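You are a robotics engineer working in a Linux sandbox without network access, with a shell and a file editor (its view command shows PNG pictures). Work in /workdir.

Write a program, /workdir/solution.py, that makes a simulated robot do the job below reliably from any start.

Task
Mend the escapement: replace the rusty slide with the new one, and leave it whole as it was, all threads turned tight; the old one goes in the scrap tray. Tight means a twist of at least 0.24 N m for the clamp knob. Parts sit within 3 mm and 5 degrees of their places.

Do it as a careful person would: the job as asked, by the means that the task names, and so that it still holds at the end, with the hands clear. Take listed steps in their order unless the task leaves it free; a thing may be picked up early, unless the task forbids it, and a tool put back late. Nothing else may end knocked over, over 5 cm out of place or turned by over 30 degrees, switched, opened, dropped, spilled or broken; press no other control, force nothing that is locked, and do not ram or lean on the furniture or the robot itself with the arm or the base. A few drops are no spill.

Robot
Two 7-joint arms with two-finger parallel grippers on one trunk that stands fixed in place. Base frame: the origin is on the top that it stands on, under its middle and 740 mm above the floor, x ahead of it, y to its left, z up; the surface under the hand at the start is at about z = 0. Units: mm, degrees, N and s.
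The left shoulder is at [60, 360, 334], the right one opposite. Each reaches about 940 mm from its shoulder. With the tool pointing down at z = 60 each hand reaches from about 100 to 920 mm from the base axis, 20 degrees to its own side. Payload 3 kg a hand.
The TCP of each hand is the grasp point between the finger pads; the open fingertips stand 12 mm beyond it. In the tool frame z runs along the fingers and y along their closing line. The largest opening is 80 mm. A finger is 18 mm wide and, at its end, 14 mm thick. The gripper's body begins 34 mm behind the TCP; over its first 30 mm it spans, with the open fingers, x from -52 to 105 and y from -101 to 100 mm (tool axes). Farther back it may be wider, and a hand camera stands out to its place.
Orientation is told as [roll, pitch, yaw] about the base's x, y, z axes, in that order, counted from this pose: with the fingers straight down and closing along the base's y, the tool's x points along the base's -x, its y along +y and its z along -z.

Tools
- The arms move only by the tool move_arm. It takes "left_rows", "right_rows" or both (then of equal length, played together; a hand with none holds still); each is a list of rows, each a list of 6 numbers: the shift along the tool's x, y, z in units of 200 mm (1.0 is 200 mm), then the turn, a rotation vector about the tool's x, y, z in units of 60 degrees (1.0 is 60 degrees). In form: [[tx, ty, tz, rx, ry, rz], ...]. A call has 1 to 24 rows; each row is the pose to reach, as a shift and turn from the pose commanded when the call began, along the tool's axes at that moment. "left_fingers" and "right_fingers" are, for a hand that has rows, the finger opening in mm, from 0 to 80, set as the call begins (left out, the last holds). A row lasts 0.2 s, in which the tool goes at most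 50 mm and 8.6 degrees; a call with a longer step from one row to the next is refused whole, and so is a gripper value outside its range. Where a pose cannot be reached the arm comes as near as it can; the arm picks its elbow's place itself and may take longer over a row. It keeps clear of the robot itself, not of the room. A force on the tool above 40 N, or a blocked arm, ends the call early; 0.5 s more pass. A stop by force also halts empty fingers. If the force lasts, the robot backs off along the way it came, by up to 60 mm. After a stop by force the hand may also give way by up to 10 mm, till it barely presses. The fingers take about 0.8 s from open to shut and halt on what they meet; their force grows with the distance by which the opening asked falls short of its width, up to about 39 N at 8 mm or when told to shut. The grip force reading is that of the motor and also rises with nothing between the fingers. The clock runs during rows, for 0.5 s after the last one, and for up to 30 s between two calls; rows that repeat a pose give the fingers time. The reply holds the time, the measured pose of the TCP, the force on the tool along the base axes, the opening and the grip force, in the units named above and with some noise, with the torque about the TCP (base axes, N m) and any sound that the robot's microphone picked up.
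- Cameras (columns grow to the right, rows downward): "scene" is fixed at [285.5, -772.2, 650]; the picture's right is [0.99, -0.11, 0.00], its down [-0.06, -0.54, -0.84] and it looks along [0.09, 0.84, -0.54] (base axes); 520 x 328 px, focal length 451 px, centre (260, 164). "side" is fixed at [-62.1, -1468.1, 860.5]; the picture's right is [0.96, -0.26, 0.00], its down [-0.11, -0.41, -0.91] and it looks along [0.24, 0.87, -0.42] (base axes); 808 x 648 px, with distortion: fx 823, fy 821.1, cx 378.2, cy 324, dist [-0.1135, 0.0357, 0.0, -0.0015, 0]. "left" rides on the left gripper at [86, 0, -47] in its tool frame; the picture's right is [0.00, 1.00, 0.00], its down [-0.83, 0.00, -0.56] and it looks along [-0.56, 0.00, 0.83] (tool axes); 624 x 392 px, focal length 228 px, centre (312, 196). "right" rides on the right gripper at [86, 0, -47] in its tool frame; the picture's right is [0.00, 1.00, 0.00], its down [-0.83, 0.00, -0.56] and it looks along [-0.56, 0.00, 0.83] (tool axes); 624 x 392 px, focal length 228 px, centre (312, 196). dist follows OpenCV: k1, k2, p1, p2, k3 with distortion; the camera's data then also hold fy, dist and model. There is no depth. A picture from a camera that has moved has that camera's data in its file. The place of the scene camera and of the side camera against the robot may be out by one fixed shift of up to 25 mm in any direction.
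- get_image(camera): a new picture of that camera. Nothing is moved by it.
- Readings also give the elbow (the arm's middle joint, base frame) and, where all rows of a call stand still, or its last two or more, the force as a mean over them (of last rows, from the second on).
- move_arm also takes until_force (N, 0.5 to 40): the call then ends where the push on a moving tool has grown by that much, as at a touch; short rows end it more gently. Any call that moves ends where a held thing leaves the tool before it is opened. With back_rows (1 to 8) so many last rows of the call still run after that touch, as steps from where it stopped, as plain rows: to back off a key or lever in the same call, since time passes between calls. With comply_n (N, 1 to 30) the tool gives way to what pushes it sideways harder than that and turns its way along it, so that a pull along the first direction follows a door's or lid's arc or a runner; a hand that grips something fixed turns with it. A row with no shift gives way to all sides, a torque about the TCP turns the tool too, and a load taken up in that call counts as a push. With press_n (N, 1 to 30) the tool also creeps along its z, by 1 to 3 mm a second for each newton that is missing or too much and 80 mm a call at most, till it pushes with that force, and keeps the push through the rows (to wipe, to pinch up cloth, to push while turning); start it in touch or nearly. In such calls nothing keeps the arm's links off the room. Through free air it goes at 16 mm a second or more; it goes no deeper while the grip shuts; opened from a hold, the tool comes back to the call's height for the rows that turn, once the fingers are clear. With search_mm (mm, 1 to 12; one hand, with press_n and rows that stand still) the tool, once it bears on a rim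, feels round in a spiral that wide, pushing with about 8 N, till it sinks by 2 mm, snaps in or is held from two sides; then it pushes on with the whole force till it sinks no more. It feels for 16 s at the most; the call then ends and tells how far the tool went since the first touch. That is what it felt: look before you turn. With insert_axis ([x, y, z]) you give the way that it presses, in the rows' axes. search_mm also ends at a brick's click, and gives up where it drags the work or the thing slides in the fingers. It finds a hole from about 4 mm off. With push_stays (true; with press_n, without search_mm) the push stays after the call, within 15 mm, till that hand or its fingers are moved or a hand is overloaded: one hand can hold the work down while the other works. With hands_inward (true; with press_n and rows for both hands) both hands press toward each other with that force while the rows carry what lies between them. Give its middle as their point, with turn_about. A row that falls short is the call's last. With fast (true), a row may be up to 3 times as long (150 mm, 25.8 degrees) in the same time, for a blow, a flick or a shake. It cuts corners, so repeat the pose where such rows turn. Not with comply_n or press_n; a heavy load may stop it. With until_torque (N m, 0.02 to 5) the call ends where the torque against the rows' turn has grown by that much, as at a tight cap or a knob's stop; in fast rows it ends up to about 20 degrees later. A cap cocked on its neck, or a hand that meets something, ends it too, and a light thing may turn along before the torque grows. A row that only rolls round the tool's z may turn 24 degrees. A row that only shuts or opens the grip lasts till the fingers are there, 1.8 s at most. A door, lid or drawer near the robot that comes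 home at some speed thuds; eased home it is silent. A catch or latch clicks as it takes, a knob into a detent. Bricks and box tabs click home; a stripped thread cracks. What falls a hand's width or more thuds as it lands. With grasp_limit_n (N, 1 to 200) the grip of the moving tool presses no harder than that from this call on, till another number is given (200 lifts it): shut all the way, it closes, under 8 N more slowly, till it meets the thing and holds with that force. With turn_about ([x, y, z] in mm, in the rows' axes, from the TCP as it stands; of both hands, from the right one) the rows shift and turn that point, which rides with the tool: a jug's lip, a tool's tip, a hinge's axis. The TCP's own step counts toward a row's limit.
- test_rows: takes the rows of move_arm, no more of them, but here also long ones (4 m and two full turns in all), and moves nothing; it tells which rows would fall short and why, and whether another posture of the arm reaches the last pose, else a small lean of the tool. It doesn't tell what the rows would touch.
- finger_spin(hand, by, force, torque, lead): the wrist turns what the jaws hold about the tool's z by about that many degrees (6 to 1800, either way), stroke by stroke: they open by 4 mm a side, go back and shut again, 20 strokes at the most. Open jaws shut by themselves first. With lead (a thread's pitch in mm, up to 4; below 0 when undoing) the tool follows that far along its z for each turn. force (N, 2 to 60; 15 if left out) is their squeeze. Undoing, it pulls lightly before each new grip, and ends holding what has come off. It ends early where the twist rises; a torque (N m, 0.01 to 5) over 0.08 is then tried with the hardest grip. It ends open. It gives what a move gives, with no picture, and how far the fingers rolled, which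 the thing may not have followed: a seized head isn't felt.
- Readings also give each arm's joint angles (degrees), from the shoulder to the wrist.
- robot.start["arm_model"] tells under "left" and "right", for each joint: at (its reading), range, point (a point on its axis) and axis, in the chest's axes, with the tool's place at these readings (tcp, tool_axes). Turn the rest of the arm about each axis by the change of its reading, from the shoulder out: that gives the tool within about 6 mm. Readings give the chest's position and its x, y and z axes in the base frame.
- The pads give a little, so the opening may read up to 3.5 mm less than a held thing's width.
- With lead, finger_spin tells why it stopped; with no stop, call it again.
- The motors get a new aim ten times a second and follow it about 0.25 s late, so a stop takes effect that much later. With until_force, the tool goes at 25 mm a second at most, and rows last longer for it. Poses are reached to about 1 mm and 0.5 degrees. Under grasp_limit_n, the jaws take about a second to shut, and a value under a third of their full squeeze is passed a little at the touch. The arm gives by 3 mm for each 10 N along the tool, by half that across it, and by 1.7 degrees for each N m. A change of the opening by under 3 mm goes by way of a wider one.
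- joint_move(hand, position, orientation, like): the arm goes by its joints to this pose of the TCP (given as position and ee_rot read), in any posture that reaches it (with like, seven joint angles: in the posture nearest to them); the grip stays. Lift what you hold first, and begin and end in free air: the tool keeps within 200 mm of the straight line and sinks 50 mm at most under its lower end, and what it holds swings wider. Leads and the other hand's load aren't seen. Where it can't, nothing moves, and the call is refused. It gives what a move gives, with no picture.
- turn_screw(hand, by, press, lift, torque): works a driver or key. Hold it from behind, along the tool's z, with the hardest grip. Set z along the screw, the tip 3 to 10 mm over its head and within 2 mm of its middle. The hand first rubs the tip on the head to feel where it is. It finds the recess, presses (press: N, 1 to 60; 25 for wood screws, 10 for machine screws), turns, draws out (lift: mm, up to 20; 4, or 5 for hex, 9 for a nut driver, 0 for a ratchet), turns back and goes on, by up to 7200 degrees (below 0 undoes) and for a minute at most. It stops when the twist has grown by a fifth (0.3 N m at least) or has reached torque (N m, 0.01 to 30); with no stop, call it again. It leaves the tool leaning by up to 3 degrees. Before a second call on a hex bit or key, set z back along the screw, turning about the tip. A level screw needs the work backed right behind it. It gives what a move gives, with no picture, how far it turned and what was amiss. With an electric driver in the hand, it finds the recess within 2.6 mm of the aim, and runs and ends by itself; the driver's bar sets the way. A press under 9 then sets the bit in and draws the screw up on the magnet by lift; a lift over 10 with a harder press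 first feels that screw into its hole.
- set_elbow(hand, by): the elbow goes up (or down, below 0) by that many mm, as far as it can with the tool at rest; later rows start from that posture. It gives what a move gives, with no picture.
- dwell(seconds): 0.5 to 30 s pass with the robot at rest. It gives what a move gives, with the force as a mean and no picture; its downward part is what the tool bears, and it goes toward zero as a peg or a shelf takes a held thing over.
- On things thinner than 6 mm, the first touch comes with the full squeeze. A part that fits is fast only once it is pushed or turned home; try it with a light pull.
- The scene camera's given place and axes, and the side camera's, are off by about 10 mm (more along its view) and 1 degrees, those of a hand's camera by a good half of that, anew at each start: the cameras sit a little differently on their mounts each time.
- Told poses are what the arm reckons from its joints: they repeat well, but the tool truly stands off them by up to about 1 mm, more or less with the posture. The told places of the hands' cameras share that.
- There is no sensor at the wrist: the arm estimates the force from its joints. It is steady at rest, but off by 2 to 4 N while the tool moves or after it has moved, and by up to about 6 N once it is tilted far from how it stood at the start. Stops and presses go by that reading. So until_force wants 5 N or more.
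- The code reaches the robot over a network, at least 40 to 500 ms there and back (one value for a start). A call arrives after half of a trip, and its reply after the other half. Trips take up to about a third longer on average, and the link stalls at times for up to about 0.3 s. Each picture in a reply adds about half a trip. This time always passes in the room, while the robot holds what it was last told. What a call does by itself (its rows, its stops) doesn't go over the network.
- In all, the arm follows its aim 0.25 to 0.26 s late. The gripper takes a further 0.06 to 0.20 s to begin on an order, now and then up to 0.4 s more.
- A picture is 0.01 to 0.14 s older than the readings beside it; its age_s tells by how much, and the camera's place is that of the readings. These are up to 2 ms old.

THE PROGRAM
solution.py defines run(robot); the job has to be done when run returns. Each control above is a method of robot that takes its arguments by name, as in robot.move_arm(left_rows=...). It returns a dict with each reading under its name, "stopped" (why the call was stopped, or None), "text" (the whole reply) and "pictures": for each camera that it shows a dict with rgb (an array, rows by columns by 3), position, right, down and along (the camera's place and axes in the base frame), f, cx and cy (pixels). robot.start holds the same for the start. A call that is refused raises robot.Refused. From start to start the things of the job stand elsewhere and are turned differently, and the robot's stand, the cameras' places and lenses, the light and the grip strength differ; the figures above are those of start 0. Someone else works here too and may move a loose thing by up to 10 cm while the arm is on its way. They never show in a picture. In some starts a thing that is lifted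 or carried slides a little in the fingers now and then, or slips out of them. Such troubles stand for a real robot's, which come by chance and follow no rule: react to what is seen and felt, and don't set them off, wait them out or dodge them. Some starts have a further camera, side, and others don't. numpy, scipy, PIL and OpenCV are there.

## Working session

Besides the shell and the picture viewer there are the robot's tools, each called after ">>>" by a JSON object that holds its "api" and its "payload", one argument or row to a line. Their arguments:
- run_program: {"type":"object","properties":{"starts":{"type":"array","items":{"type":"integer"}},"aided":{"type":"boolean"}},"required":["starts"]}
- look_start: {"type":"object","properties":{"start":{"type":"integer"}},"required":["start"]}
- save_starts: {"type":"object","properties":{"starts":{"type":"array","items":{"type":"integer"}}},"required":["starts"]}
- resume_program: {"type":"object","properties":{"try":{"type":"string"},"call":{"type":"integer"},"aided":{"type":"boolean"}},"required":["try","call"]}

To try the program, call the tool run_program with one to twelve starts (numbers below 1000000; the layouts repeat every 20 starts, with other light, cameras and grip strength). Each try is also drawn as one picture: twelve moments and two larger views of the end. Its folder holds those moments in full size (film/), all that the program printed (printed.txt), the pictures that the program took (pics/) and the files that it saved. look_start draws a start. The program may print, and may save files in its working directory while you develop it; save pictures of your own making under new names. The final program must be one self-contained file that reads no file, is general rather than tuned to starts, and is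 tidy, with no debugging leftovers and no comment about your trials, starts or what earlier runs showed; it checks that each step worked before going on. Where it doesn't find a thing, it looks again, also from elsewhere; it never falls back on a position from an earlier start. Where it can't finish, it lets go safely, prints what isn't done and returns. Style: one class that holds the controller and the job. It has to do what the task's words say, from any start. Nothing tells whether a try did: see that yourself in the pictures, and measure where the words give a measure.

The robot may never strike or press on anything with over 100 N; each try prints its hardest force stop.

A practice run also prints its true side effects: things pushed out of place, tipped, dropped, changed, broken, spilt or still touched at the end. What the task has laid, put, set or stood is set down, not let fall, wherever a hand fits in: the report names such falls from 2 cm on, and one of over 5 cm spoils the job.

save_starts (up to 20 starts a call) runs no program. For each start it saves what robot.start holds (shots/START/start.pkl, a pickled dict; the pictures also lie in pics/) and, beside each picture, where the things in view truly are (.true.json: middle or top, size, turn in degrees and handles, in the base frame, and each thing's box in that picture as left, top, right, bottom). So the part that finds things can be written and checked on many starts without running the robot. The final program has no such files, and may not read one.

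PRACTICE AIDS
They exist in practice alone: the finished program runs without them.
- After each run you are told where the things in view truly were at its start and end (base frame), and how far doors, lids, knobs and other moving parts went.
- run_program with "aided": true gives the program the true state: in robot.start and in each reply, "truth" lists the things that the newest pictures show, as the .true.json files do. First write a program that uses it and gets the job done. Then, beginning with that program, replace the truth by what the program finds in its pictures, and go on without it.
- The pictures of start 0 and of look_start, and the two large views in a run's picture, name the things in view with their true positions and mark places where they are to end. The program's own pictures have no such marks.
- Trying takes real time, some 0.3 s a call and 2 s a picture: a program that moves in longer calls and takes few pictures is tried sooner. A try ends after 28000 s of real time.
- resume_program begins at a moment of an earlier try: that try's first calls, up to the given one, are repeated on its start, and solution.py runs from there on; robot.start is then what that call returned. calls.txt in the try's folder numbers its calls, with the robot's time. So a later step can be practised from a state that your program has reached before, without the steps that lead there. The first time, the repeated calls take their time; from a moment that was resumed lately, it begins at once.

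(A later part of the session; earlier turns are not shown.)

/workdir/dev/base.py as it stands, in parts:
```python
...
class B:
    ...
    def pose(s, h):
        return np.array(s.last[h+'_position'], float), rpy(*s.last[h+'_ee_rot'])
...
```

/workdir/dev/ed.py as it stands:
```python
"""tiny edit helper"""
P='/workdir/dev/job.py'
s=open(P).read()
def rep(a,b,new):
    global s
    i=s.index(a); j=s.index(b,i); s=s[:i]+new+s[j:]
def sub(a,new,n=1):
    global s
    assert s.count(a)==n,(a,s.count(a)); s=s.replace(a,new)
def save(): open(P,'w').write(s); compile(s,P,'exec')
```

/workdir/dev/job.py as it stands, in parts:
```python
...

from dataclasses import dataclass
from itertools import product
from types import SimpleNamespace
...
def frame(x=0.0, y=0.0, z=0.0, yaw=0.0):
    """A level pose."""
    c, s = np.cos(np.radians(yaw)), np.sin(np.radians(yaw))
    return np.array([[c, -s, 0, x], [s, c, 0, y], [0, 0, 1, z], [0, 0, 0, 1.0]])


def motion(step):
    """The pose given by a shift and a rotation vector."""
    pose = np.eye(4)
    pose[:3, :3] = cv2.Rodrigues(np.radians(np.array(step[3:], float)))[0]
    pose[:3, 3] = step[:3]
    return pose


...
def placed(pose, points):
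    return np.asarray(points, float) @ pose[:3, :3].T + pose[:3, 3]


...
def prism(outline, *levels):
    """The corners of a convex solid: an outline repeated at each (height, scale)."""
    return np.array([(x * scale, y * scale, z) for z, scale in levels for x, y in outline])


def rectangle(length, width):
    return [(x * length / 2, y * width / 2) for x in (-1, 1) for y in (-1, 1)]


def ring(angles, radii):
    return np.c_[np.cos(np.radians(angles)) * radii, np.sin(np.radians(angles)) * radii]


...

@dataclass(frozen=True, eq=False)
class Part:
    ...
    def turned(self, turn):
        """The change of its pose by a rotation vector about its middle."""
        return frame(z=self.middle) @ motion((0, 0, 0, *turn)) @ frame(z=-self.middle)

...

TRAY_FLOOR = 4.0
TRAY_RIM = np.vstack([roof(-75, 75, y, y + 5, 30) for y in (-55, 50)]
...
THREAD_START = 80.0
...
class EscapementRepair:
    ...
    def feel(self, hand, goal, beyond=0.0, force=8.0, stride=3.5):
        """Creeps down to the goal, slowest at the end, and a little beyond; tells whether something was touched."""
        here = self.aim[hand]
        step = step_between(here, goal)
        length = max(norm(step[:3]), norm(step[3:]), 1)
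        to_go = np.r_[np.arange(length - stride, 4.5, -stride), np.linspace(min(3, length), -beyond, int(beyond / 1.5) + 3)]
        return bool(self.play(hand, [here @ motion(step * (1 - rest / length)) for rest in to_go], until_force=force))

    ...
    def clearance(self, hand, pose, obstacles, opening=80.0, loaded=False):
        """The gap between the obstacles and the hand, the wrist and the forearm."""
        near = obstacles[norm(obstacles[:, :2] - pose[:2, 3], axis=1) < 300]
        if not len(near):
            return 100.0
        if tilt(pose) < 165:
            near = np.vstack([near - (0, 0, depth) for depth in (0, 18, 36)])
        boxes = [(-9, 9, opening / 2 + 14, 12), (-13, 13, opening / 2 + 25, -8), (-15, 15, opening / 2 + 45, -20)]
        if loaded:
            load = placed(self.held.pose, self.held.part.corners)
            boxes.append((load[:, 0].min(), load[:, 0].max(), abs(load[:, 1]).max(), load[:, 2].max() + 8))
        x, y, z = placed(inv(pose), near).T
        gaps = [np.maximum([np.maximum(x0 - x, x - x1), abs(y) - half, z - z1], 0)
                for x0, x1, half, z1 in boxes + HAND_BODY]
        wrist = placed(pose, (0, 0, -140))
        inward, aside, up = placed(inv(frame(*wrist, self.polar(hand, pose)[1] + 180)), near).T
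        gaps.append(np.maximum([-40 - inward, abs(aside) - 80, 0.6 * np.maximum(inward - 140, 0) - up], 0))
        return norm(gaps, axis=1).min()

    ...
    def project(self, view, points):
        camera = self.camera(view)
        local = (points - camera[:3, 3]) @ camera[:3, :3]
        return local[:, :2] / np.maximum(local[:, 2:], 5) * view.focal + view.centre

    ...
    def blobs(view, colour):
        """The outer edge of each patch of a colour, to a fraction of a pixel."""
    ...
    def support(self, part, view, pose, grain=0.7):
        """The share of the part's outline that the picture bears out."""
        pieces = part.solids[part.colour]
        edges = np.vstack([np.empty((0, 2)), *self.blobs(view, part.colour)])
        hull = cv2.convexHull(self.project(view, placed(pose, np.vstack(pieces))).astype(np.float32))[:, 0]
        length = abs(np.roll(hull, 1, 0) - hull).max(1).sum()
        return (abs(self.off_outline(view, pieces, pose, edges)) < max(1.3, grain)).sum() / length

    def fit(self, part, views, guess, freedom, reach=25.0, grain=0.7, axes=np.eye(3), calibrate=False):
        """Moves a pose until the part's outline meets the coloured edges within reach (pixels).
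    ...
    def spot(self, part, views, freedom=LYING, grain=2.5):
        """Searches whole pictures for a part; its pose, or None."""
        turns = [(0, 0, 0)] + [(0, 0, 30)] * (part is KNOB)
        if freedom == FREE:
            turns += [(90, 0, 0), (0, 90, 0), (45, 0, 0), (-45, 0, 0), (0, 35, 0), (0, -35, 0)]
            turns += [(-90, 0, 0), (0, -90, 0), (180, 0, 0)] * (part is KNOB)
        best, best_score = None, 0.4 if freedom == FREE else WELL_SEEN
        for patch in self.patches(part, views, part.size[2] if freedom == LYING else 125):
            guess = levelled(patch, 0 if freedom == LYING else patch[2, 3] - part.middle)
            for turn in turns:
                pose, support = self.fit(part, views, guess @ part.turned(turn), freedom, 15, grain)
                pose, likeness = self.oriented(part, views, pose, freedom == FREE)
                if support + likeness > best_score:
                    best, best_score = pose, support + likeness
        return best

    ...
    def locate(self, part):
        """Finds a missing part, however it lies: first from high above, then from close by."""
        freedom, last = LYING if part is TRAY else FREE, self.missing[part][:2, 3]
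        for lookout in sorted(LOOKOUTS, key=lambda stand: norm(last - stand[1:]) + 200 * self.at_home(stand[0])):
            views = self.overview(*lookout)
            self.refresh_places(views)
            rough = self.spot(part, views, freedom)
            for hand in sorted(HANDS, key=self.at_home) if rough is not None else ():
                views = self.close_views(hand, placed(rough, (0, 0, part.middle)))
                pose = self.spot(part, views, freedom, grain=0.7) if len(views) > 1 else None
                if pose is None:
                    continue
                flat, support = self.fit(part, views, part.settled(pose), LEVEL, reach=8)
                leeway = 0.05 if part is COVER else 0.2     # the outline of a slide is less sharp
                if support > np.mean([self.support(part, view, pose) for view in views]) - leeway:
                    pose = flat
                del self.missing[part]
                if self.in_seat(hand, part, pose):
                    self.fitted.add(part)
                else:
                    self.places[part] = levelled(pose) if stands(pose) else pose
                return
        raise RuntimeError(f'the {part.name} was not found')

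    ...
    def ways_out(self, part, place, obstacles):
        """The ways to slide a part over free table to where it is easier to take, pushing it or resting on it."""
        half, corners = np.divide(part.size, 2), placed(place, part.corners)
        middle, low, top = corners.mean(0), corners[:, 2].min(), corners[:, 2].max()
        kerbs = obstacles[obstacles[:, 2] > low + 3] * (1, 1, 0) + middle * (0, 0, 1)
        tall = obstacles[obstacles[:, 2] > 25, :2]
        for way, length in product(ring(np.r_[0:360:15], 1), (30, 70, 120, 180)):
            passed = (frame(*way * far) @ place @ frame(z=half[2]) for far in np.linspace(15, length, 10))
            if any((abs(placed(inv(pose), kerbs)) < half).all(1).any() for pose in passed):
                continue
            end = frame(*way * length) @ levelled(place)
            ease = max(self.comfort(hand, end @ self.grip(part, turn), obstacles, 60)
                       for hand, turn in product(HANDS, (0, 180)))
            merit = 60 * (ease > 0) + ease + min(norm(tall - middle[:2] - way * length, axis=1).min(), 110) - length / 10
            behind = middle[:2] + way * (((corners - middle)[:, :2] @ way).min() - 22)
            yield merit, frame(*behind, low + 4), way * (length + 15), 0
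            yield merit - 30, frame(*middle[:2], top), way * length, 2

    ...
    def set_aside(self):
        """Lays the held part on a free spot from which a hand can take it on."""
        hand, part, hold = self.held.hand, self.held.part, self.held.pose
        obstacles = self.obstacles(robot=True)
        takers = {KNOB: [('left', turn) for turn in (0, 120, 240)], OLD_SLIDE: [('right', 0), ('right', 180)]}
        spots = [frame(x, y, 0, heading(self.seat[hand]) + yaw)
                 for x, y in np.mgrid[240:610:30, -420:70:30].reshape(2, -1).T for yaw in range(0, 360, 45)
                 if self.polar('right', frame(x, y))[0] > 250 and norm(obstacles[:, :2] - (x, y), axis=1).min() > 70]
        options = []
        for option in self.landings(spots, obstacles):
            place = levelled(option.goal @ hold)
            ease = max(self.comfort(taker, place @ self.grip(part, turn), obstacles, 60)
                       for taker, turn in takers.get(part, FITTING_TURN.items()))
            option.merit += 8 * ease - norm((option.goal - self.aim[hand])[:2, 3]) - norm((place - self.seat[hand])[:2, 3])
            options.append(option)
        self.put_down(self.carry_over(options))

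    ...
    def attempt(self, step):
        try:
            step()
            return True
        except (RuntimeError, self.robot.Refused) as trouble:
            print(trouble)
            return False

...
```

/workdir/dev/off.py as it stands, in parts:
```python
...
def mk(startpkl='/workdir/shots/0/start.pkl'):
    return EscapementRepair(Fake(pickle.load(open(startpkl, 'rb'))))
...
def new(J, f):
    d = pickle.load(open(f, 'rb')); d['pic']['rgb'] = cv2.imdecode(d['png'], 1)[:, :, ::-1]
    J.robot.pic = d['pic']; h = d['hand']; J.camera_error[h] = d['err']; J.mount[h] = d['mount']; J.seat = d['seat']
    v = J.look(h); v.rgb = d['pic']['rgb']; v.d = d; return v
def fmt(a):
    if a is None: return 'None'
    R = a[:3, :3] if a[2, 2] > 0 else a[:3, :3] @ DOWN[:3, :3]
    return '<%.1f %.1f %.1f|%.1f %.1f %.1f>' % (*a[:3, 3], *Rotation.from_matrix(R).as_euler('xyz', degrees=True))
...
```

```bash
cd /workdir/dev; cp job.py job_v5.py; python3 - <<'E'
from ed import *
import ed,re
rep("@dataclass(frozen=True, eq=False)","TRAY_FLOOR = 4.0",'''def turned(part, turn):
    """The change of a part's pose by a rotation vector about its middle."""
    return frame(z=part.middle) @ motion((0, 0, 0, *turn)) @ frame(z=-part.middle)


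def settled(part, pose):
    """The pose turned so that the part lies on the side that it would fall to."""
    up = pose[2, :3]
    side = np.arange(3) == np.argmax(abs(up) / np.square(part.size))
    if part.size[0] == part.size[1] and not side[2]:
        side[:2] = True
    axis = np.cross(up * side, up) / norm(up * side)
    return pose @ turned(part, np.degrees(axis) / np.sinc(np.arcsin(norm(axis)) / np.pi))


# size: length, width and height. middle: the height of the middle of the piece that is gripped.
# grip: the height of the TCP over the underside. seat: the height of the underside in the escapement.
Part = namedtuple('Part', 'name colour size middle grip seat', defaults=(0, 0))
KNOB = Part('clamp knob', 'red', (36, 36, 30), middle=23, grip=19, seat=72.5)
COVER = Part('cover plate', 'blue', (116, 42, 10), middle=5, grip=13.5, seat=63)
OLD_SLIDE = Part('rusty slide', 'rust', (76, 24, 20), middle=10, grip=17, seat=42)
NEW_SLIDE = Part('new slide', 'brass', (76, 24, 20), middle=10, grip=17, seat=42)
TRAY = Part('scrap tray', 'yellow', (150, 110, 30), middle=15)

# For each colour of a part, the convex pieces that have it.
LOBES = np.r_[-30:31:10, 150:211:10]
SOLIDS = {
    KNOB: {'red': [prism(ring(LOBES + turn, 17.5 + 1.5 * np.cos(np.radians(6 * LOBES))),
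                         (17.5, 1), (26.6, 1), (30, 0.82)) for turn in (30, 90, 150)],
           'brass': [prism(ring(np.r_[0:360:20], 9), (0, 1), (17.5, 1))]},
    TRAY: {'yellow': [prism(rectangle(150, 100) + rectangle(140, 110), (0, 0.95), (30, 1))]},
    **{part: {part.colour: [prism(rectangle(*part.size[:2]), (0, 1), (part.size[2], 1))]}
       for part in (COVER, OLD_SLIDE, NEW_SLIDE)}}
CORNERS = {part: np.vstack(sum(solids.values(), [])) for part, solids in SOLIDS.items()}

''')
sub("from dataclasses import dataclass\n","from collections import namedtuple\n")
s=ed.s
s=re.sub(r"((?:self\.)?(?:held\.)?part|OLD_SLIDE)\.corners",r"CORNERS[\1]",s)
s=s.replace("part.solids","SOLIDS[part]").replace("part.turned(","turned(part, ").replace("part.settled(","settled(part, ")
ed.s=s
sub("except (RuntimeError, self.robot.Refused) as trouble:","except (RuntimeError, ValueError, cv2.error, self.robot.Refused) as trouble:")
save()
E
sed -i 's/part\.corners/CORNERS[part]/g; s/part\.turned(/turned(part,/g' t10.py; grep -n "CORNERS\[" job.py | cut -c1-160; awk 'length>120{print FILENAME":"FNR": "length}' job.py; python3 -m pyflakes job.py 2>&1 | head; python3 -m pycodestyle --max-line-length=120 job.py 2>&1 | head -3
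```

```text
320:            load = placed(self.held.pose, CORNERS[self.held.part])
844:        corners = placed(tool @ hold, CORNERS[part])
875:                if placed(inv(pose) @ place, CORNERS[part])[:, 2].min() > -28:
903:        half, corners = np.divide(part.size, 2), placed(place, CORNERS[part])
1170:        corners = placed(inv(self.places[TRAY]) @ self.places[OLD_SLIDE], CORNERS[OLD_SLIDE])
job.py:254: 124
job.py:914: 121
job.py:1039: 123
python3.13: No module named pyflakes
python3.13: No module named pycodestyle
```

```bash
cd /workdir/dev; python3 - <<'E'
from ed import *
sub("""        to_go = np.r_[np.arange(length - stride, 4.5, -stride), np.linspace(min(3, length), -beyond, int(beyond / 1.5) + 3)]
""","""        slowly = np.linspace(min(3, length), -beyond, int(beyond / 1.5) + 3)
        to_go = np.r_[np.arange(length - stride, 4.5, -stride), slowly]
""")
sub("""            merit = 60 * (ease > 0) + ease + min(norm(tall - middle[:2] - way * length, axis=1).min(), 110) - length / 10
""","""            room = min(norm(tall - middle[:2] - way * length, axis=1).min(), 110)
            merit = 60 * (ease > 0) + ease + room - length / 10
""")
sub("""            option.merit += 8 * ease - norm((option.goal - self.aim[hand])[:2, 3]) - norm((place - self.seat[hand])[:2, 3])
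""","""            way = norm((option.goal - self.aim[hand])[:2, 3]) + norm((place - self.seat[hand])[:2, 3])
            option.merit += 8 * ease - way
""")
save()
E
cat > unused.py <<'E'
import ast,collections,re
src=open('/workdir/dev/job.py').read(); t=ast.parse(src)
names=collections.Counter(n.id for n in ast.walk(t) if isinstance(n,ast.Name) and isinstance(n.ctx,ast.Load))
attrs=collections.Counter(n.attr for n in ast.walk(t) if isinstance(n,ast.Attribute) and isinstance(n.ctx,ast.Load))
for n in t.body:
    if isinstance(n,ast.Assign):
        for x in n.targets:
            if not names[x.id]: print('unused const',x.id)
    if isinstance(n,ast.FunctionDef) and not names[n.name] and n.name!='run': print('unused fn',n.name)
    if isinstance(n,(ast.Import,ast.ImportFrom)):
        for a in n.names:
            if not names[a.asname or a.name]: print('unused import',a.name)
    if isinstance(n,ast.ClassDef):
        for m in n.body:
            if isinstance(m,ast.FunctionDef) and not attrs[m.name] and m.name!='__init__': print('unused method',m.name)
for f in ast.walk(t):
    if isinstance(f,ast.FunctionDef):
        st={n.id for n in ast.walk(f) if isinstance(n,ast.Name) and isinstance(n.ctx,ast.Store)}|{a.arg for a in f.args.args}
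        ld={n.id for n in ast.walk(f) if isinstance(n,ast.Name) and isinstance(n.ctx,ast.Load)}
        if st-ld-{'_'}: print(f.name,'unused locals',st-ld-{'_'})
for n in ast.walk(t):
    if isinstance(n,ast.Attribute) and isinstance(n.ctx,ast.Store) and not attrs[n.attr]: print('unused attr',n.attr)
print([i+1 for i,l in enumerate(src.split('\n')) if len(l)>120 or l.rstrip()!=l], len(src.split('\n')))
E
python3 unused.py; ./mk
```

```text
[] 1290
```

>>> {"api": "run_program", "payload": {
  "starts": [100,101,102,103,104,105,106,107,108,109,110,111],
  "aided": true
}}

```text
start 100: the program ran to its end; ended at 603 s after 320 calls; force stops 0; side effects: none; picture: runs/035_start100/film.png
truly, at the start (base frame, mm): new slide middle [241.0, -173.0, 10.0], turned 3.0 degrees; cover plate middle [240.0, -20.0, 68.0], turned -90.0 degrees; clamp knob middle [240.0, -20.0, 87.0], turned -90.0 degrees; scrap tray top [210.0, 260.0, 4.0], turned -90.0 degrees; leaflet middle [447.0, 195.0, 133.0], turned -74.0 degrees
truly, at the end (base frame, mm): new slide middle [240.0, -20.0, 52.0], turned -90.0 degrees; cover plate middle [240.0, -19.0, 67.0], turned -90.0 degrees; clamp knob middle [240.0, -20.0, 87.0], turned -4.0 degrees; rusty slide middle [211.0, 260.0, 14.0], turned -30.0 degrees; scrap tray top [210.0, 260.0, 4.0], turned -90.0 degrees; leaflet middle [447.0, 195.0, 133.0], turned -74.0 degrees; scrap tray middle [210.0, 260.0, 15.0], turned -90.0 degrees
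The escapement is mended.
t 602.6 calls 320

start 101: the program ran to its end; ended at 822 s after 471 calls; force stops 0; side effects: none; picture: runs/035_start101/film.png
truly, at the start (base frame, mm): new slide middle [279.0, -323.0, 10.0], turned 171.0 degrees; cover plate middle [290.0, -120.0, 68.0], turned -90.0 degrees; clamp knob middle [290.0, -120.0, 87.0], turned -90.0 degrees; rusty slide middle [290.0, -120.0, 52.0], turned -90.0 degrees; scrap tray top [260.0, 160.0, 4.0], turned -90.0 degrees; leaflet middle [542.0, 139.0, 133.0], turned -100.0 degrees
truly, at the end (base frame, mm): new slide middle [290.0, -120.0, 52.0], turned -90.0 degrees; cover plate middle [290.0, -120.0, 67.0], turned -90.0 degrees; clamp knob middle [290.0, -120.0, 87.0], turned -126.0 degrees; rusty slide middle [262.0, 160.0, 14.0], turned -151.0 degrees; scrap tray top [260.0, 160.0, 4.0], turned -90.0 degrees; scrap tray middle [260.0, 160.0, 15.0], turned -90.0 degrees; leaflet middle [542.0, 139.0, 133.0], turned -100.0 degrees
193 the left hand did not arrive (stopped in row 10 (left hand): the held thing left the tool; the commanded pose is now the measured one)
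346 the new slide is not between the fingers
479 the left hand did not arrive (stopped in row 7 (left hand): the held thing left the tool; the commanded pose is now the measured one)
545 the right hand did not arrive (stopped in row 20 (right hand): the held thing left the tool; the commanded pose is now the measured one)
The escapement is mended.
t 821.8 calls 471

start 102: the program ran to its end; ended at 492 s after 325 calls; force stops 0; side effects: none; picture: runs/035_start102/film.png
truly, at the start (base frame, mm): new slide middle [475.0, -187.0, 10.0], turned 31.0 degrees; cover plate middle [340.0, -70.0, 68.0], turned -90.0 degrees; clamp knob middle [340.0, -70.0, 87.0], turned -90.0 degrees; rusty slide middle [340.0, -70.0, 52.0], turned -90.0 degrees; scrap tray top [310.0, 210.0, 4.0], turned -90.0 degrees; leaflet middle [528.0, 249.0, 133.0], turned -90.0 degrees; scrap tray middle [310.0, 210.0, 15.0], turned -90.0 degrees
truly, at the end (base frame, mm): cover plate middle [341.0, -69.0, 68.0], turned -90.0 degrees; clamp knob middle [340.0, -70.0, 87.0], turned -2.0 degrees; rusty slide middle [310.0, 210.0, 14.0], turned -30.0 degrees; scrap tray top [310.0, 210.0, 4.0], turned -90.0 degrees; scrap tray middle [310.0, 210.0, 15.0], turned -90.0 degrees; leaflet middle [528.0, 249.0, 133.0], turned -90.0 degrees
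The escapement is mended.
t 492.4 calls 325

start 103: the program ran to its end; ended at 561 s after 338 calls; force stops 0; side effects: none; picture: runs/035_start103/film.png
truly, at the start (base frame, mm): new slide middle [229.0, -144.0, 10.0], turned -158.0 degrees; cover plate middle [340.0, -20.0, 68.0], turned -90.0 degrees; clamp knob middle [340.0, -20.0, 87.0], turned -90.0 degrees; rusty slide middle [340.0, -20.0, 52.0], turned -90.0 degrees; scrap tray top [310.0, 260.0, 4.0], turned -90.0 degrees; leaflet middle [563.0, 333.0, 133.0], turned -87.0 degrees; scrap tray middle [310.0, 260.0, 15.0], turned -90.0 degrees
truly, at the end (base frame, mm): cover plate middle [341.0, -21.0, 68.0], turned -90.0 degrees; clamp knob middle [340.0, -20.0, 87.0], turned -1.0 degrees; rusty slide middle [310.0, 260.0, 14.0], turned -30.0 degrees; scrap tray top [310.0, 260.0, 4.0], turned -90.0 degrees; scrap tray middle [310.0, 260.0, 15.0], turned -90.0 degrees
231 the cover plate is not between the fingers
The escapement is mended.
t 560.8 calls 338

start 104: the program ran to its end; ended at 543 s after 320 calls; force stops 0; side effects: none; picture: runs/035_start104/film.png
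truly, at the start (base frame, mm): new slide middle [264.0, -176.0, 10.0], turned 158.0 degrees; cover plate middle [240.0, -20.0, 68.0], turned -90.0 degrees; clamp knob middle [240.0, -20.0, 87.0], turned -90.0 degrees; scrap tray top [210.0, 260.0, 4.0], turned -90.0 degrees; leaflet middle [453.0, 176.0, 133.0], turned -98.0 degrees
truly, at the end (base frame, mm): new slide middle [240.0, -20.0, 52.0], turned -90.0 degrees; cover plate middle [240.0, -19.0, 68.0], turned -90.0 degrees; clamp knob middle [240.0, -20.0, 87.0], turned 58.0 degrees; rusty slide middle [209.0, 261.0, 14.0], turned -30.0 degrees; scrap tray top [210.0, 260.0, 4.0], turned -90.0 degrees; leaflet middle [453.0, 176.0, 133.0], turned -98.0 degrees; scrap tray middle [210.0, 260.0, 15.0], turned -90.0 degrees
The escapement is mended.
t 543.0 calls 320

start 105: the program ran to its end; ended at 593 s after 362 calls; force stops 0; side effects: none; picture: runs/035_start105/film.png
truly, at the start (base frame, mm): new slide middle [299.0, -251.0, 10.0], turned -170.0 degrees; cover plate middle [340.0, -120.0, 68.0], turned -90.0 degrees; clamp knob middle [340.0, -120.0, 87.0], turned -90.0 degrees; rusty slide middle [340.0, -120.0, 52.0], turned -90.0 degrees; scrap tray top [310.0, 160.0, 4.0], turned -90.0 degrees; leaflet middle [575.0, 288.0, 133.0], turned -84.0 degrees; scrap tray middle [310.0, 160.0, 15.0], turned -90.0 degrees
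truly, at the end (base frame, mm): new slide middle [340.0, -120.0, 52.0], turned -90.0 degrees; cover plate middle [341.0, -120.0, 67.0], turned -90.0 degrees; clamp knob middle [340.0, -120.0, 87.0], turned -5.0 degrees; scrap tray top [310.0, 160.0, 4.0], turned -90.0 degrees; scrap tray middle [310.0, 160.0, 15.0], turned -90.0 degrees
398 the left hand did not arrive (out of reach)
The escapement is mended.
t 592.8 calls 362

start 106: the program ran to its end; ended at 513 s after 327 calls; force stops 1, the hardest at 40 N; side effects: none; picture: runs/035_start106/film.png
truly, at the start (base frame, mm): new slide middle [456.0, -118.0, 10.0], turned -114.0 degrees; cover plate middle [290.0, -70.0, 68.0], turned -90.0 degrees; clamp knob middle [290.0, -70.0, 87.0], turned -90.0 degrees; scrap tray top [260.0, 210.0, 4.0], turned -90.0 degrees; leaflet middle [536.0, 185.0, 133.0], turned -84.0 degrees
truly, at the end (base frame, mm): new slide middle [290.0, -70.0, 52.0], turned -90.0 degrees; cover plate middle [290.0, -71.0, 68.0], turned -90.0 degrees; clamp knob middle [290.0, -70.0, 87.0], turned -1.0 degrees; rusty slide middle [260.0, 211.0, 14.0], turned -150.0 degrees; scrap tray top [260.0, 210.0, 4.0], turned -90.0 degrees; scrap tray middle [260.0, 210.0, 15.0], turned -90.0 degrees; leaflet middle [536.0, 185.0, 133.0], turned -84.0 degrees
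229 the cover plate is not between the fingers
The escapement is mended.
t 513.1 calls 327

start 107: the program ran to its end; ended at 762 s after 477 calls; force stops 0; side effects: none; picture: runs/035_start107/film.png
truly, at the start (base frame, mm): new slide middle [266.0, -273.0, 10.0], turned -148.0 degrees; cover plate middle [290.0, -120.0, 68.0], turned -90.0 degrees; clamp knob middle [290.0, -120.0, 87.0], turned -90.0 degrees; scrap tray top [260.0, 160.0, 4.0], turned -90.0 degrees; leaflet middle [561.0, 135.0, 133.0], turned -102.0 degrees; scrap tray middle [260.0, 160.0, 15.0], turned -90.0 degrees
truly, at the end (base frame, mm): new slide middle [290.0, -119.0, 52.0], turned -90.0 degrees; cover plate middle [290.0, -120.0, 68.0], turned -90.0 degrees; clamp knob middle [290.0, -120.0, 87.0], turned 121.0 degrees; rusty slide middle [259.0, 159.0, 14.0], turned -29.0 degrees; scrap tray top [260.0, 160.0, 4.0], turned -90.0 degrees; scrap tray middle [260.0, 160.0, 15.0], turned -90.0 degrees; leaflet middle [561.0, 135.0, 133.0], turned -102.0 degrees
94 the clamp knob is not seen on its thread
158 the clamp knob is not seen on its thread
257 the clamp knob is not seen on its thread
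435 the cover plate is not between the fingers
601 the clamp knob is not seen on its thread
649 the clamp knob is not seen on its thread
694 the clamp knob is not seen on its thread
The escapement is mended.
t 762.2 calls 477

start 108: the program ran to its end; ended at 596 s after 338 calls; force stops 0; side effects: none; picture: runs/035_start108/film.png
truly, at the start (base frame, mm): new slide middle [433.0, -275.0, 10.0], turned 39.0 degrees; cover plate middle [340.0, -120.0, 68.0], turned -90.0 degrees; clamp knob middle [340.0, -120.0, 87.0], turned -90.0 degrees; scrap tray top [310.0, 160.0, 4.0], turned -90.0 degrees; leaflet middle [591.0, 162.0, 133.0], turned -94.0 degrees; scrap tray middle [310.0, 160.0, 15.0], turned -90.0 degrees
truly, at the end (base frame, mm): new slide middle [340.0, -120.0, 52.0], turned -90.0 degrees; cover plate middle [340.0, -120.0, 68.0], turned -90.0 degrees; clamp knob middle [340.0, -120.0, 87.0], turned 60.0 degrees; rusty slide middle [311.0, 160.0, 14.0], turned -150.0 degrees; scrap tray top [310.0, 160.0, 4.0], turned -90.0 degrees; scrap tray middle [310.0, 160.0, 15.0], turned -90.0 degrees; leaflet middle [591.0, 162.0, 133.0], turned -94.0 degrees
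The escapement is mended.
t 596.3 calls 338

start 109: the program ran to its end; ended at 543 s after 316 calls; force stops 0; side effects: none; picture: runs/035_start109/film.png
truly, at the start (base frame, mm): new slide middle [478.0, 17.0, 10.0], turned 80.0 degrees; cover plate middle [290.0, 30.0, 68.0], turned -90.0 degrees; clamp knob middle [290.0, 30.0, 87.0], turned -90.0 degrees; scrap tray top [260.0, 310.0, 4.0], turned -90.0 degrees; leaflet middle [546.0, 322.0, 133.0], turned -73.0 degrees; scrap tray middle [260.0, 310.0, 15.0], turned -90.0 degrees
truly, at the end (base frame, mm): new slide middle [290.0, 30.0, 52.0], turned -90.0 degrees; cover plate middle [290.0, 31.0, 68.0], turned -90.0 degrees; clamp knob middle [290.0, 30.0, 87.0], turned 120.0 degrees; rusty slide middle [260.0, 310.0, 14.0], turned -150.0 degrees; scrap tray top [260.0, 310.0, 4.0], turned -90.0 degrees; scrap tray middle [260.0, 310.0, 15.0], turned -90.0 degrees; leaflet middle [546.0, 322.0, 133.0], turned -73.0 degrees
The escapement is mended.
t 543.1 calls 316

start 110: the program ran to its end; ended at 1030 s after 1038 calls; force stops 0; side effects: none; picture: runs/035_start110/film.png
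truly, at the start (base frame, mm): new slide middle [196.0, -137.0, 10.0], turned 143.0 degrees; cover plate middle [240.0, 30.0, 68.0], turned -90.0 degrees; clamp knob middle [240.0, 30.0, 87.0], turned -90.0 degrees; rusty slide middle [240.0, 30.0, 52.0], turned -90.0 degrees; scrap tray top [210.0, 310.0, 4.0], turned -90.0 degrees; leaflet middle [484.0, 296.0, 133.0], turned -95.0 degrees
truly, at the end (base frame, mm): new slide middle [196.0, -137.0, 10.0], turned 143.0 degrees; cover plate middle [361.0, -180.0, 5.0], turned -90.0 degrees; clamp knob middle [392.0, -59.0, 15.0], turned -60.0 degrees; rusty slide middle [511.0, -90.0, 10.0], turned 0.0 degrees; scrap tray top [210.0, 310.0, 4.0], turned -90.0 degrees; leaflet middle [484.0, 296.0, 133.0], turned -95.0 degrees
276 there is no place in reach for the rusty slide
318 there is no place in reach for the rusty slide
358 there is no place in reach for the rusty slide
386 there is no place in reach for the rusty slide
431 there is no place in reach for the rusty slide
472 there is no place in reach for the rusty slide
515 there is no place in reach for the rusty slide
555 there is no place in reach for the rusty slide
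594 there is no place in reach for the rusty slide
622 there is no place in reach for the rusty slide
662 there is no place in reach for the rusty slide
707 there is no place in reach for the rusty slide
747 there is no place in reach for the rusty slide
779 there is no place in reach for the rusty slide
810 there is no place in reach for the rusty slide
848 there is no place in reach for the rusty slide
887 there is no place in reach for the rusty slide
921 there is no place in reach for the rusty slide
961 there is no place in reach for the rusty slide
1005 there is no place in reach for the rusty slide
Not done: scrap the rusty slide, fit the new slide, fit the cover plate, fit the clamp knob, tighten the clamp knob.
t 1030.3 calls 1038

start 111: the program ran to its end; ended at 678 s after 327 calls; force stops 0; side effects: none; picture: runs/035_start111/film.png
truly, at the start (base frame, mm): new slide middle [477.0, -128.0, 10.0], turned 116.0 degrees; cover plate middle [340.0, -120.0, 68.0], turned -90.0 degrees; clamp knob middle [340.0, -120.0, 87.0], turned -90.0 degrees; rusty slide middle [340.0, -120.0, 52.0], turned -90.0 degrees; scrap tray top [310.0, 160.0, 4.0], turned -90.0 degrees; leaflet middle [597.0, 230.0, 133.0], turned -80.0 degrees; scrap tray middle [310.0, 160.0, 15.0], turned -90.0 degrees
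truly, at the end (base frame, mm): new slide middle [340.0, -120.0, 52.0], turned -90.0 degrees; cover plate middle [340.0, -120.0, 67.0], turned -89.0 degrees; clamp knob middle [340.0, -120.0, 87.0], turned -125.0 degrees; rusty slide middle [309.0, 160.0, 14.0], turned -30.0 degrees; scrap tray top [310.0, 160.0, 4.0], turned -90.0 degrees; scrap tray middle [310.0, 160.0, 15.0], turned -90.0 degrees
The escapement is mended.
t 678.0 calls 327
```

```bash
cd /workdir; awk '$1+0>=262 && $1+0<=277' runs/035_start110/log.txt | grep -v -e ' truth ' | sed 's/  */ /g' | cut -c1-250 | awk 'NR<=16'; echo ...; grep -h -e '< leaflet' -e '< wall' -e '< calib' runs/035_start110/log.txt | sed 's/  */ /g' | cut -c1-160; grep -h 'test right' runs/035_start110/log.txt | sed 's/.*test right//; s/[0-9.]\+/N/g' | cut -c1-200 | sort | uniq -c | sort -rn | head -5
```

```text
 262 #145 R 1 {'grasp_limit_n': 200.0, 'right_fingers': 56.0} [360.8, -178.6, 14.2] [0.0, 0.9, 90.4] F [0.2, -0.2, 0.9] Tz 0.04 op 56.0 0.1 j [37, 19, -3, 160, 11, 1, -66] 
 264 #146 R 6 [361.0, -178.7, 92.9] [0.0, 0.9, 90.3] F [0.9, 0.7, 0.6] Tz -0.17 op 56.0 0.1 j [46, 0, -15, 164, -2, 16, -57] 
 264 > look_again right cover plate 
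 264 fit cover plate [view147] <360.4 -180.1 0.0|0.0 0.0 -89.6> -> [<360.9 -178.8 0.0|0.0 0.0 -89.6>,0.99] 0.0s
 264 > scrap_old_slide 
 264 > lift_off rusty slide 
 264 > travel right <239.5 29.8 110.0|0.0 0.0 90.2 v> {'fingers': 38}
 268 #148 R 12 {'right_fingers': 38.0} [239.2, 29.8, 110.1] [0.1, 0.3, 90.0] F [-0.3, 0.1, 2.0] Tz -0.19 op 37.8 0.1 j [68, 6, -3, 151, 1, 23, -25] 
 269 #149 R 3 [239.6, 30.0, 89.5] [-0.3, -0.2, 90.5] F [-0.4, 0.5, 1.3] Tz -0.2 op 37.8 0.1 j [68, 10, -2, 151, 1, 19, -26] 
 272 #150 R 9 {'until_force': 10} [239.7, 30.1, 63.5] [-0.2, -0.1, 90.0] F [-0.4, 0.4, 2.2] Tz 0.05 op 37.8 0.0 j [68, 15, -2, 150, 1, 15, -26] 
 273 #151 R 1 {'grasp_limit_n': 200.0, 'right_fingers': 0.0} [239.7, 30.1, 63.5] [-0.2, -0.1, 90.0] F [0.1, 1.0, 1.9] Tz 0.01 op 23.7 40.9 j [68, 15, -2, 150, 1, 15, -26] 
 273 > draw_clear 
 276 #152 R 13 {'until_force': 20} [239.5, 29.5, 128.5] [-0.2, -0.1, 90.0] F [-0.4, 0.3, -2.2] Tz -0.25 op 23.7 41.0 j [67, 3, -2, 151, 0, 26, -24] 
 276 > carry_over 
 276 > best_in_reach 
 276 #153 test right right hand would fall short: row 8, 9, 10 (row 8: the arm would meet the other arm; short by 34.0 mm and 5.0 degrees; another posture of the arm reaches the last pose)
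...
 37 < calib [-3.18 -2.46 0.18 -0.46 -0.45 -0.28] <239.8 30.3 0.0|0.0 0.0 -89.6>
 37 < wall 446
 37 < leaflet [[358.0, 96.0, 7.0], [600.0, 516.0, 270.0]]
 68 < calib [-1.46 -3.38 8.51 -0.45 -0.24 -0.16] <240.0 29.8 0.0|0.0 0.0 -90.0>
    245  right hand would fall short: row N (row N: the arm would meet the other arm; short by N mm and N degrees; another posture of the arm reaches the last pose)
     87  right hand would fall short: row N, N (row N: the arm would meet the other arm; short by N mm and N degrees; no clear posture reaches the last pose from here; it does with the tool turned by [-N, N, 
     72  right hand would fall short: row N, N (row N: the arm would meet the other arm; short by N mm and N degrees; no clear posture reaches the last pose from here; it does with the tool turned by [N, N, N
     39  every row is in reach
     28  right hand would fall short: row N, N (row N: the arm would meet the other arm; short by N mm and N degrees; another posture of the arm reaches the last pose)
```

```bash
cd /workdir; grep -B5 'raised in see_knob' runs/035_start107/log.txt | grep -e ' fit ' -e raised | sed 's/  */ /g' | cut -c1-170 | head -12; grep ' fit clamp knob \[view[0-9]*\] ' runs/035_start107/log.txt | sed 's/.*>,\([0-9.]*\)\].*/\1/' | tr '\n' ' ' | cut -c1-600
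```

```text
 94 fit clamp knob [view51] <289.9 -120.3 77.0|0.0 0.0 -110.0> -> [<288.5 -118.8 74.3|0.0 0.0 -87.6>,0.33] 0.2s
 94 fit clamp knob [view51] <289.9 -120.3 77.0|0.0 0.0 -90.0> -> [<288.5 -118.8 74.3|0.0 0.0 -87.5>,0.33] 0.1s
 94 fit clamp knob [view51] <289.9 -120.3 77.0|0.0 0.0 -70.0> -> [<288.5 -118.8 74.3|0.0 0.0 -87.4>,0.33] 0.1s
 94 !! raised in see_knob RuntimeError('the clamp knob is not seen on its thread')
 158 fit clamp knob [view91] <289.9 -120.3 77.0|0.0 0.0 -110.0> -> [<289.3 -119.8 76.2|0.0 0.0 -87.4>,0.35] 0.2s
 158 fit clamp knob [view91] <289.9 -120.3 77.0|0.0 0.0 -90.0> -> [<289.3 -119.8 76.2|0.0 0.0 -87.3>,0.35] 0.2s
 158 fit clamp knob [view91] <289.9 -120.3 77.0|0.0 0.0 -70.0> -> [<289.3 -119.8 76.2|0.0 0.0 -87.3>,0.35] 0.2s
 158 !! raised in see_knob RuntimeError('the clamp knob is not seen on its thread')
 257 fit clamp knob [view158] <289.9 -120.3 77.0|0.0 0.0 -110.0> -> [<289.2 -119.9 79.9|0.0 0.0 -88.4>,0.33] 0.2s
 257 fit clamp knob [view158] <289.9 -120.3 77.0|0.0 0.0 -90.0> -> [<289.2 -119.9 79.9|0.0 0.0 -88.4>,0.33] 0.1s
 257 fit clamp knob [view158] <289.9 -120.3 77.0|0.0 0.0 -70.0> -> [<289.2 -119.9 79.9|0.0 0.0 -88.2>,0.33] 0.1s
 257 !! raised in see_knob RuntimeError('the clamp knob is not seen on its thread')
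0.95 0.95 0.95 0.47 0.47 0.47 0.35 0.37 0.39 0.42 0.42 0.36 0.33 0.33 0.33 0.89 0.89 0.89 0.45 0.45 0.44 0.42 0.39 0.39 0.39 0.39 0.40 0.35 0.35 0.35 0.91 0.91 0.91 0.41 0.43 0.39 0.43 0.44 0.45 0.39 0.39 0.39 0.41 0.41 0.41 0.46 0.44 0.40 0.41 0.41 0.41 0.33 0.33 0.33 0.92 0.92 0.92 0.45 0.45 0.45 0.36 0.40 0.35 0.40 0.39 0.36 1.00 0.85 0.76 0.54 0.53 0.54 0.53 0.55 0.53 0.98 0.98 0.98 0.43 0.43 0.43 0.41 0.40 0.40 0.41 0.41 0.41 0.45 0.45 0.45 0.37 0.37 0.37 0.45 0.45 0.33 0.38 0.38 0.38 0.45 0.45 0.45 0.34 0.34 0.33 0.95 0.95 0.95 0.39 0.38 0.38 0.40 0.40 0.24 0.35 0.35 0.35 0.98 0.97 0.97 
```

```bash
cd /workdir/dev; cat > t13.py <<'E'
from off import *
import sys
J=mk(); out=[]
for run,n in [a.split(':') for a in sys.argv[1:]]:
    v=new(J,f'/workdir/runs/{run}/v{int(n):03d}.pkl'); seat=J.seat['left']
    fits=[J.fit(KNOB,[v],seat@frame(z=THREAD_START-3,yaw=y),(1,1,10,0,0,30)) for y in (-20,0,20)]
    pose,sup=max(fits,key=lambda f:f[1]); print(run,n,fmt(pose),round(sup,2),v.d['truth']['clamp knob']['centre'],v.d['truth']['clamp knob']['yaw'])
    im=cv2.resize(np.ascontiguousarray(v.rgb[:,:,::-1]),None,fx=3,fy=3,interpolation=cv2.INTER_CUBIC); raw=im.copy()
    for colour,pieces in SOLIDS[KNOB].items():
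        for e in J.blobs(v,colour):
            for p in e: cv2.circle(im,tuple(int(t) for t in (p+.5)*3),1,(255,0,255) if colour=='red' else (255,255,0),-1)
        for q in pieces: cv2.polylines(im,[cv2.convexHull(((J.project(v,placed(pose,q))+.5)*3).astype(np.int32))],True,(0,255,0),1)
    c=(J.project(v,placed(pose,[(0,0,20)]))[0]*3).astype(int); sl=np.s_[max(c[1]-200,0):max(c[1]-200,0)+400,c[0]-210:c[0]+210]
    out.append(np.vstack([raw[sl],im[sl]]))
cv2.imwrite('/workdir/v/a.png',np.hstack(out))
E
sed -i 's/part\.solids/SOLIDS[part]/' off.py; python3 t13.py 035_start107:51 035_start107:158 035_start108:38; grep -n -B1 -A1 'HOME' job.py | grep HOME | cut -c1-150; grep -e ' L [0-9]' ../runs/035_start110/log.txt | awk '$1+0<276' | tail -2 | sed 's/  */ /g' | cut -c1-220
```

```text
035_start107 51 <288.5 -118.8 74.3|0.0 0.0 -87.4> 0.33 [290.0, -120.0, 89.0] 89.0
035_start107 158 <289.2 -119.9 79.9|0.0 0.0 -88.4> 0.33 [290.0, -120.0, 94.0] -90.0
142:HOME = {'left': frame(350, 500, 480) @ DOWN, 'right': frame(430, -520, 380) @ DOWN}
388:        return norm((self.aim[hand] - HOME[hand])[:3, 3]) < 20
404:            self.travel(other, HOME[other])
 233 #131 L 24 [380.5, 330.8, 479.1] [-0.3, 0.4, -54.0] F [-0.7, -1.3, 1.3] Tz -0.04 op 49.9 0.1 j [-26, -46, 21, 134, 15, 90, -66] 
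 236 #132 L 12 [350.2, 500.4, 479.2] [-0.1, 0.1, -0.2] F [0.4, -1.2, 1.1] Tz -0.13 op 49.9 0.0 j [-48, -44, 15, 135, 10, 89, -38] Traceback (most recent call last):
  File "/workdir/dev/t13.py", line 5, in <module>
    v=new(J,f'/workdir/runs/{run}/v{int(n):03d}.pkl'); seat=J.seat['left']
  File "/workdir/dev/off.py", line 14, in new
    d = pickle.load(open(f, 'rb')); d['pic']['rgb'] = cv2.imdecode(d['png'], 1)[:, :, ::-1]
                    ~~~~^^^^^^^^^
FileNotFoundError: [Errno 2] No such file or directory: '/workdir/runs/035_start108/v038.pkl'
```

View /workdir/v/a.png

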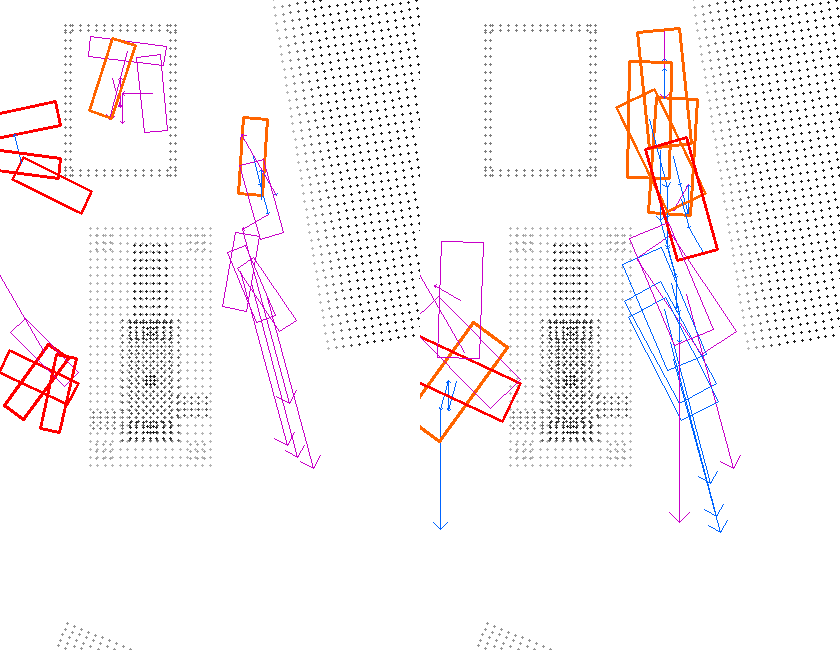

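```bash
cd /workdir/dev; n=$(grep -m4 ' fit clamp knob \[view[0-9]*\] ' ../runs/035_start108/log.txt | tail -1 | sed 's/.*view\([0-9]*\).*/\1/'); python3 t13.py 035_start107:51 035_start107:158 035_start108:$n; for s in 100 101 102 103 104 105 106 108 109 110 111; do grep -A3 '> see_knob' ../runs/035_start$s/log.txt | grep ' fit ' | sed 's/.*>,\([0-9.]*\)\].*/\1/' | sort -n | awk -v s=$s '{a[NR]=$1} END{printf "%s: %s/%s  ", s, a[1], a[int(NR/2)]}'; done
```

```text
035_start107 51 <288.5 -118.8 74.3|0.0 0.0 -87.4> 0.33 [290.0, -120.0, 89.0] 89.0
035_start107 158 <289.2 -119.9 79.9|0.0 0.0 -88.4> 0.33 [290.0, -120.0, 94.0] -90.0
035_start108 33 <340.9 -121.0 72.6|0.0 0.0 -91.3> 0.99 [340.0, -120.0, 87.0] -90.0
100: 0.81/0.86  101: 0.79/0.84  102: 0.52/0.67  103: 0.83/0.92  104: 0.72/0.83  105: 0.72/0.84  106: 0.74/0.81  108: 0.72/0.92  109: 0.62/0.77  110: 0.82/0.83  111: 0.70/0.84  Traceback (most recent call last):
  File "/workdir/dev/t13.py", line 15, in <module>
    cv2.imwrite('/workdir/v/a.png',np.hstack(out))
                                   ~~~~~~~~~^^^^^
    return _nx.concatenate(arrs, 1, dtype=dtype, casting=casting)
           ~~~~~~~~~~~~~~~^^^^^^^^^^^^^^^^^^^^^^^^^^^^^^^^^^^^^^^
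ValueError: all the input array dimensions except for the concatenation axis must match exactly, but along dimension 0, the array at index 0 has size 588 and the array at index 1 has size 614
```

View /workdir/v/a.png

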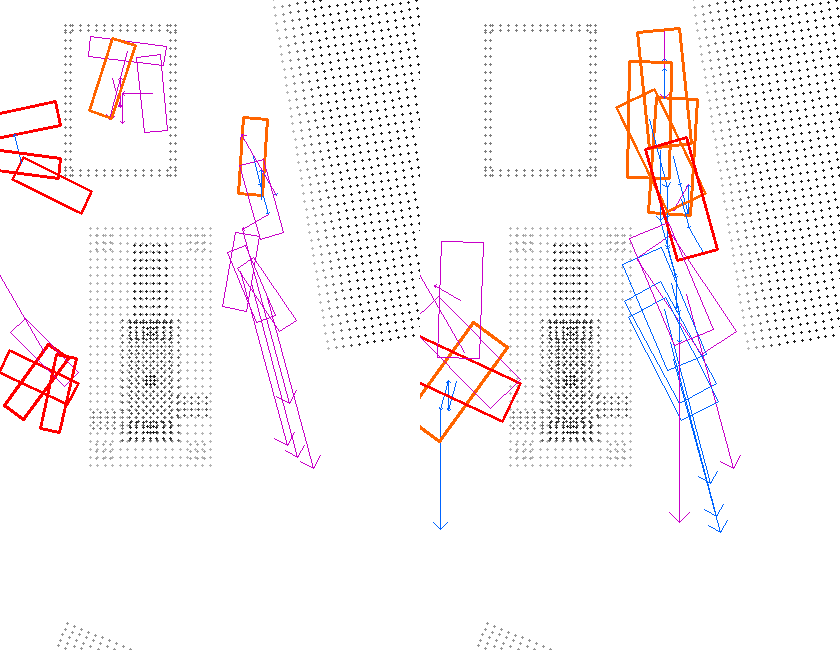

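```bash
cd /workdir/dev; sed -i 's/sl=np.s_\[max(c\[1\]-200,0):max(c\[1\]-200,0)+400,c\[0\]-210:c\[0\]+210\]/sl=np.s_[-400:,c[0]-210:c[0]+210]/' t13.py; python3 t13.py 035_start107:51 035_start107:158 035_start108:33 && echo drawn
```

```text
035_start107 51 <288.5 -118.8 74.3|0.0 0.0 -87.4> 0.33 [290.0, -120.0, 89.0] 89.0
035_start107 158 <289.2 -119.9 79.9|0.0 0.0 -88.4> 0.33 [290.0, -120.0, 94.0] -90.0
035_start108 33 <340.9 -121.0 72.6|0.0 0.0 -91.3> 0.99 [340.0, -120.0, 87.0] -90.0
drawn
```

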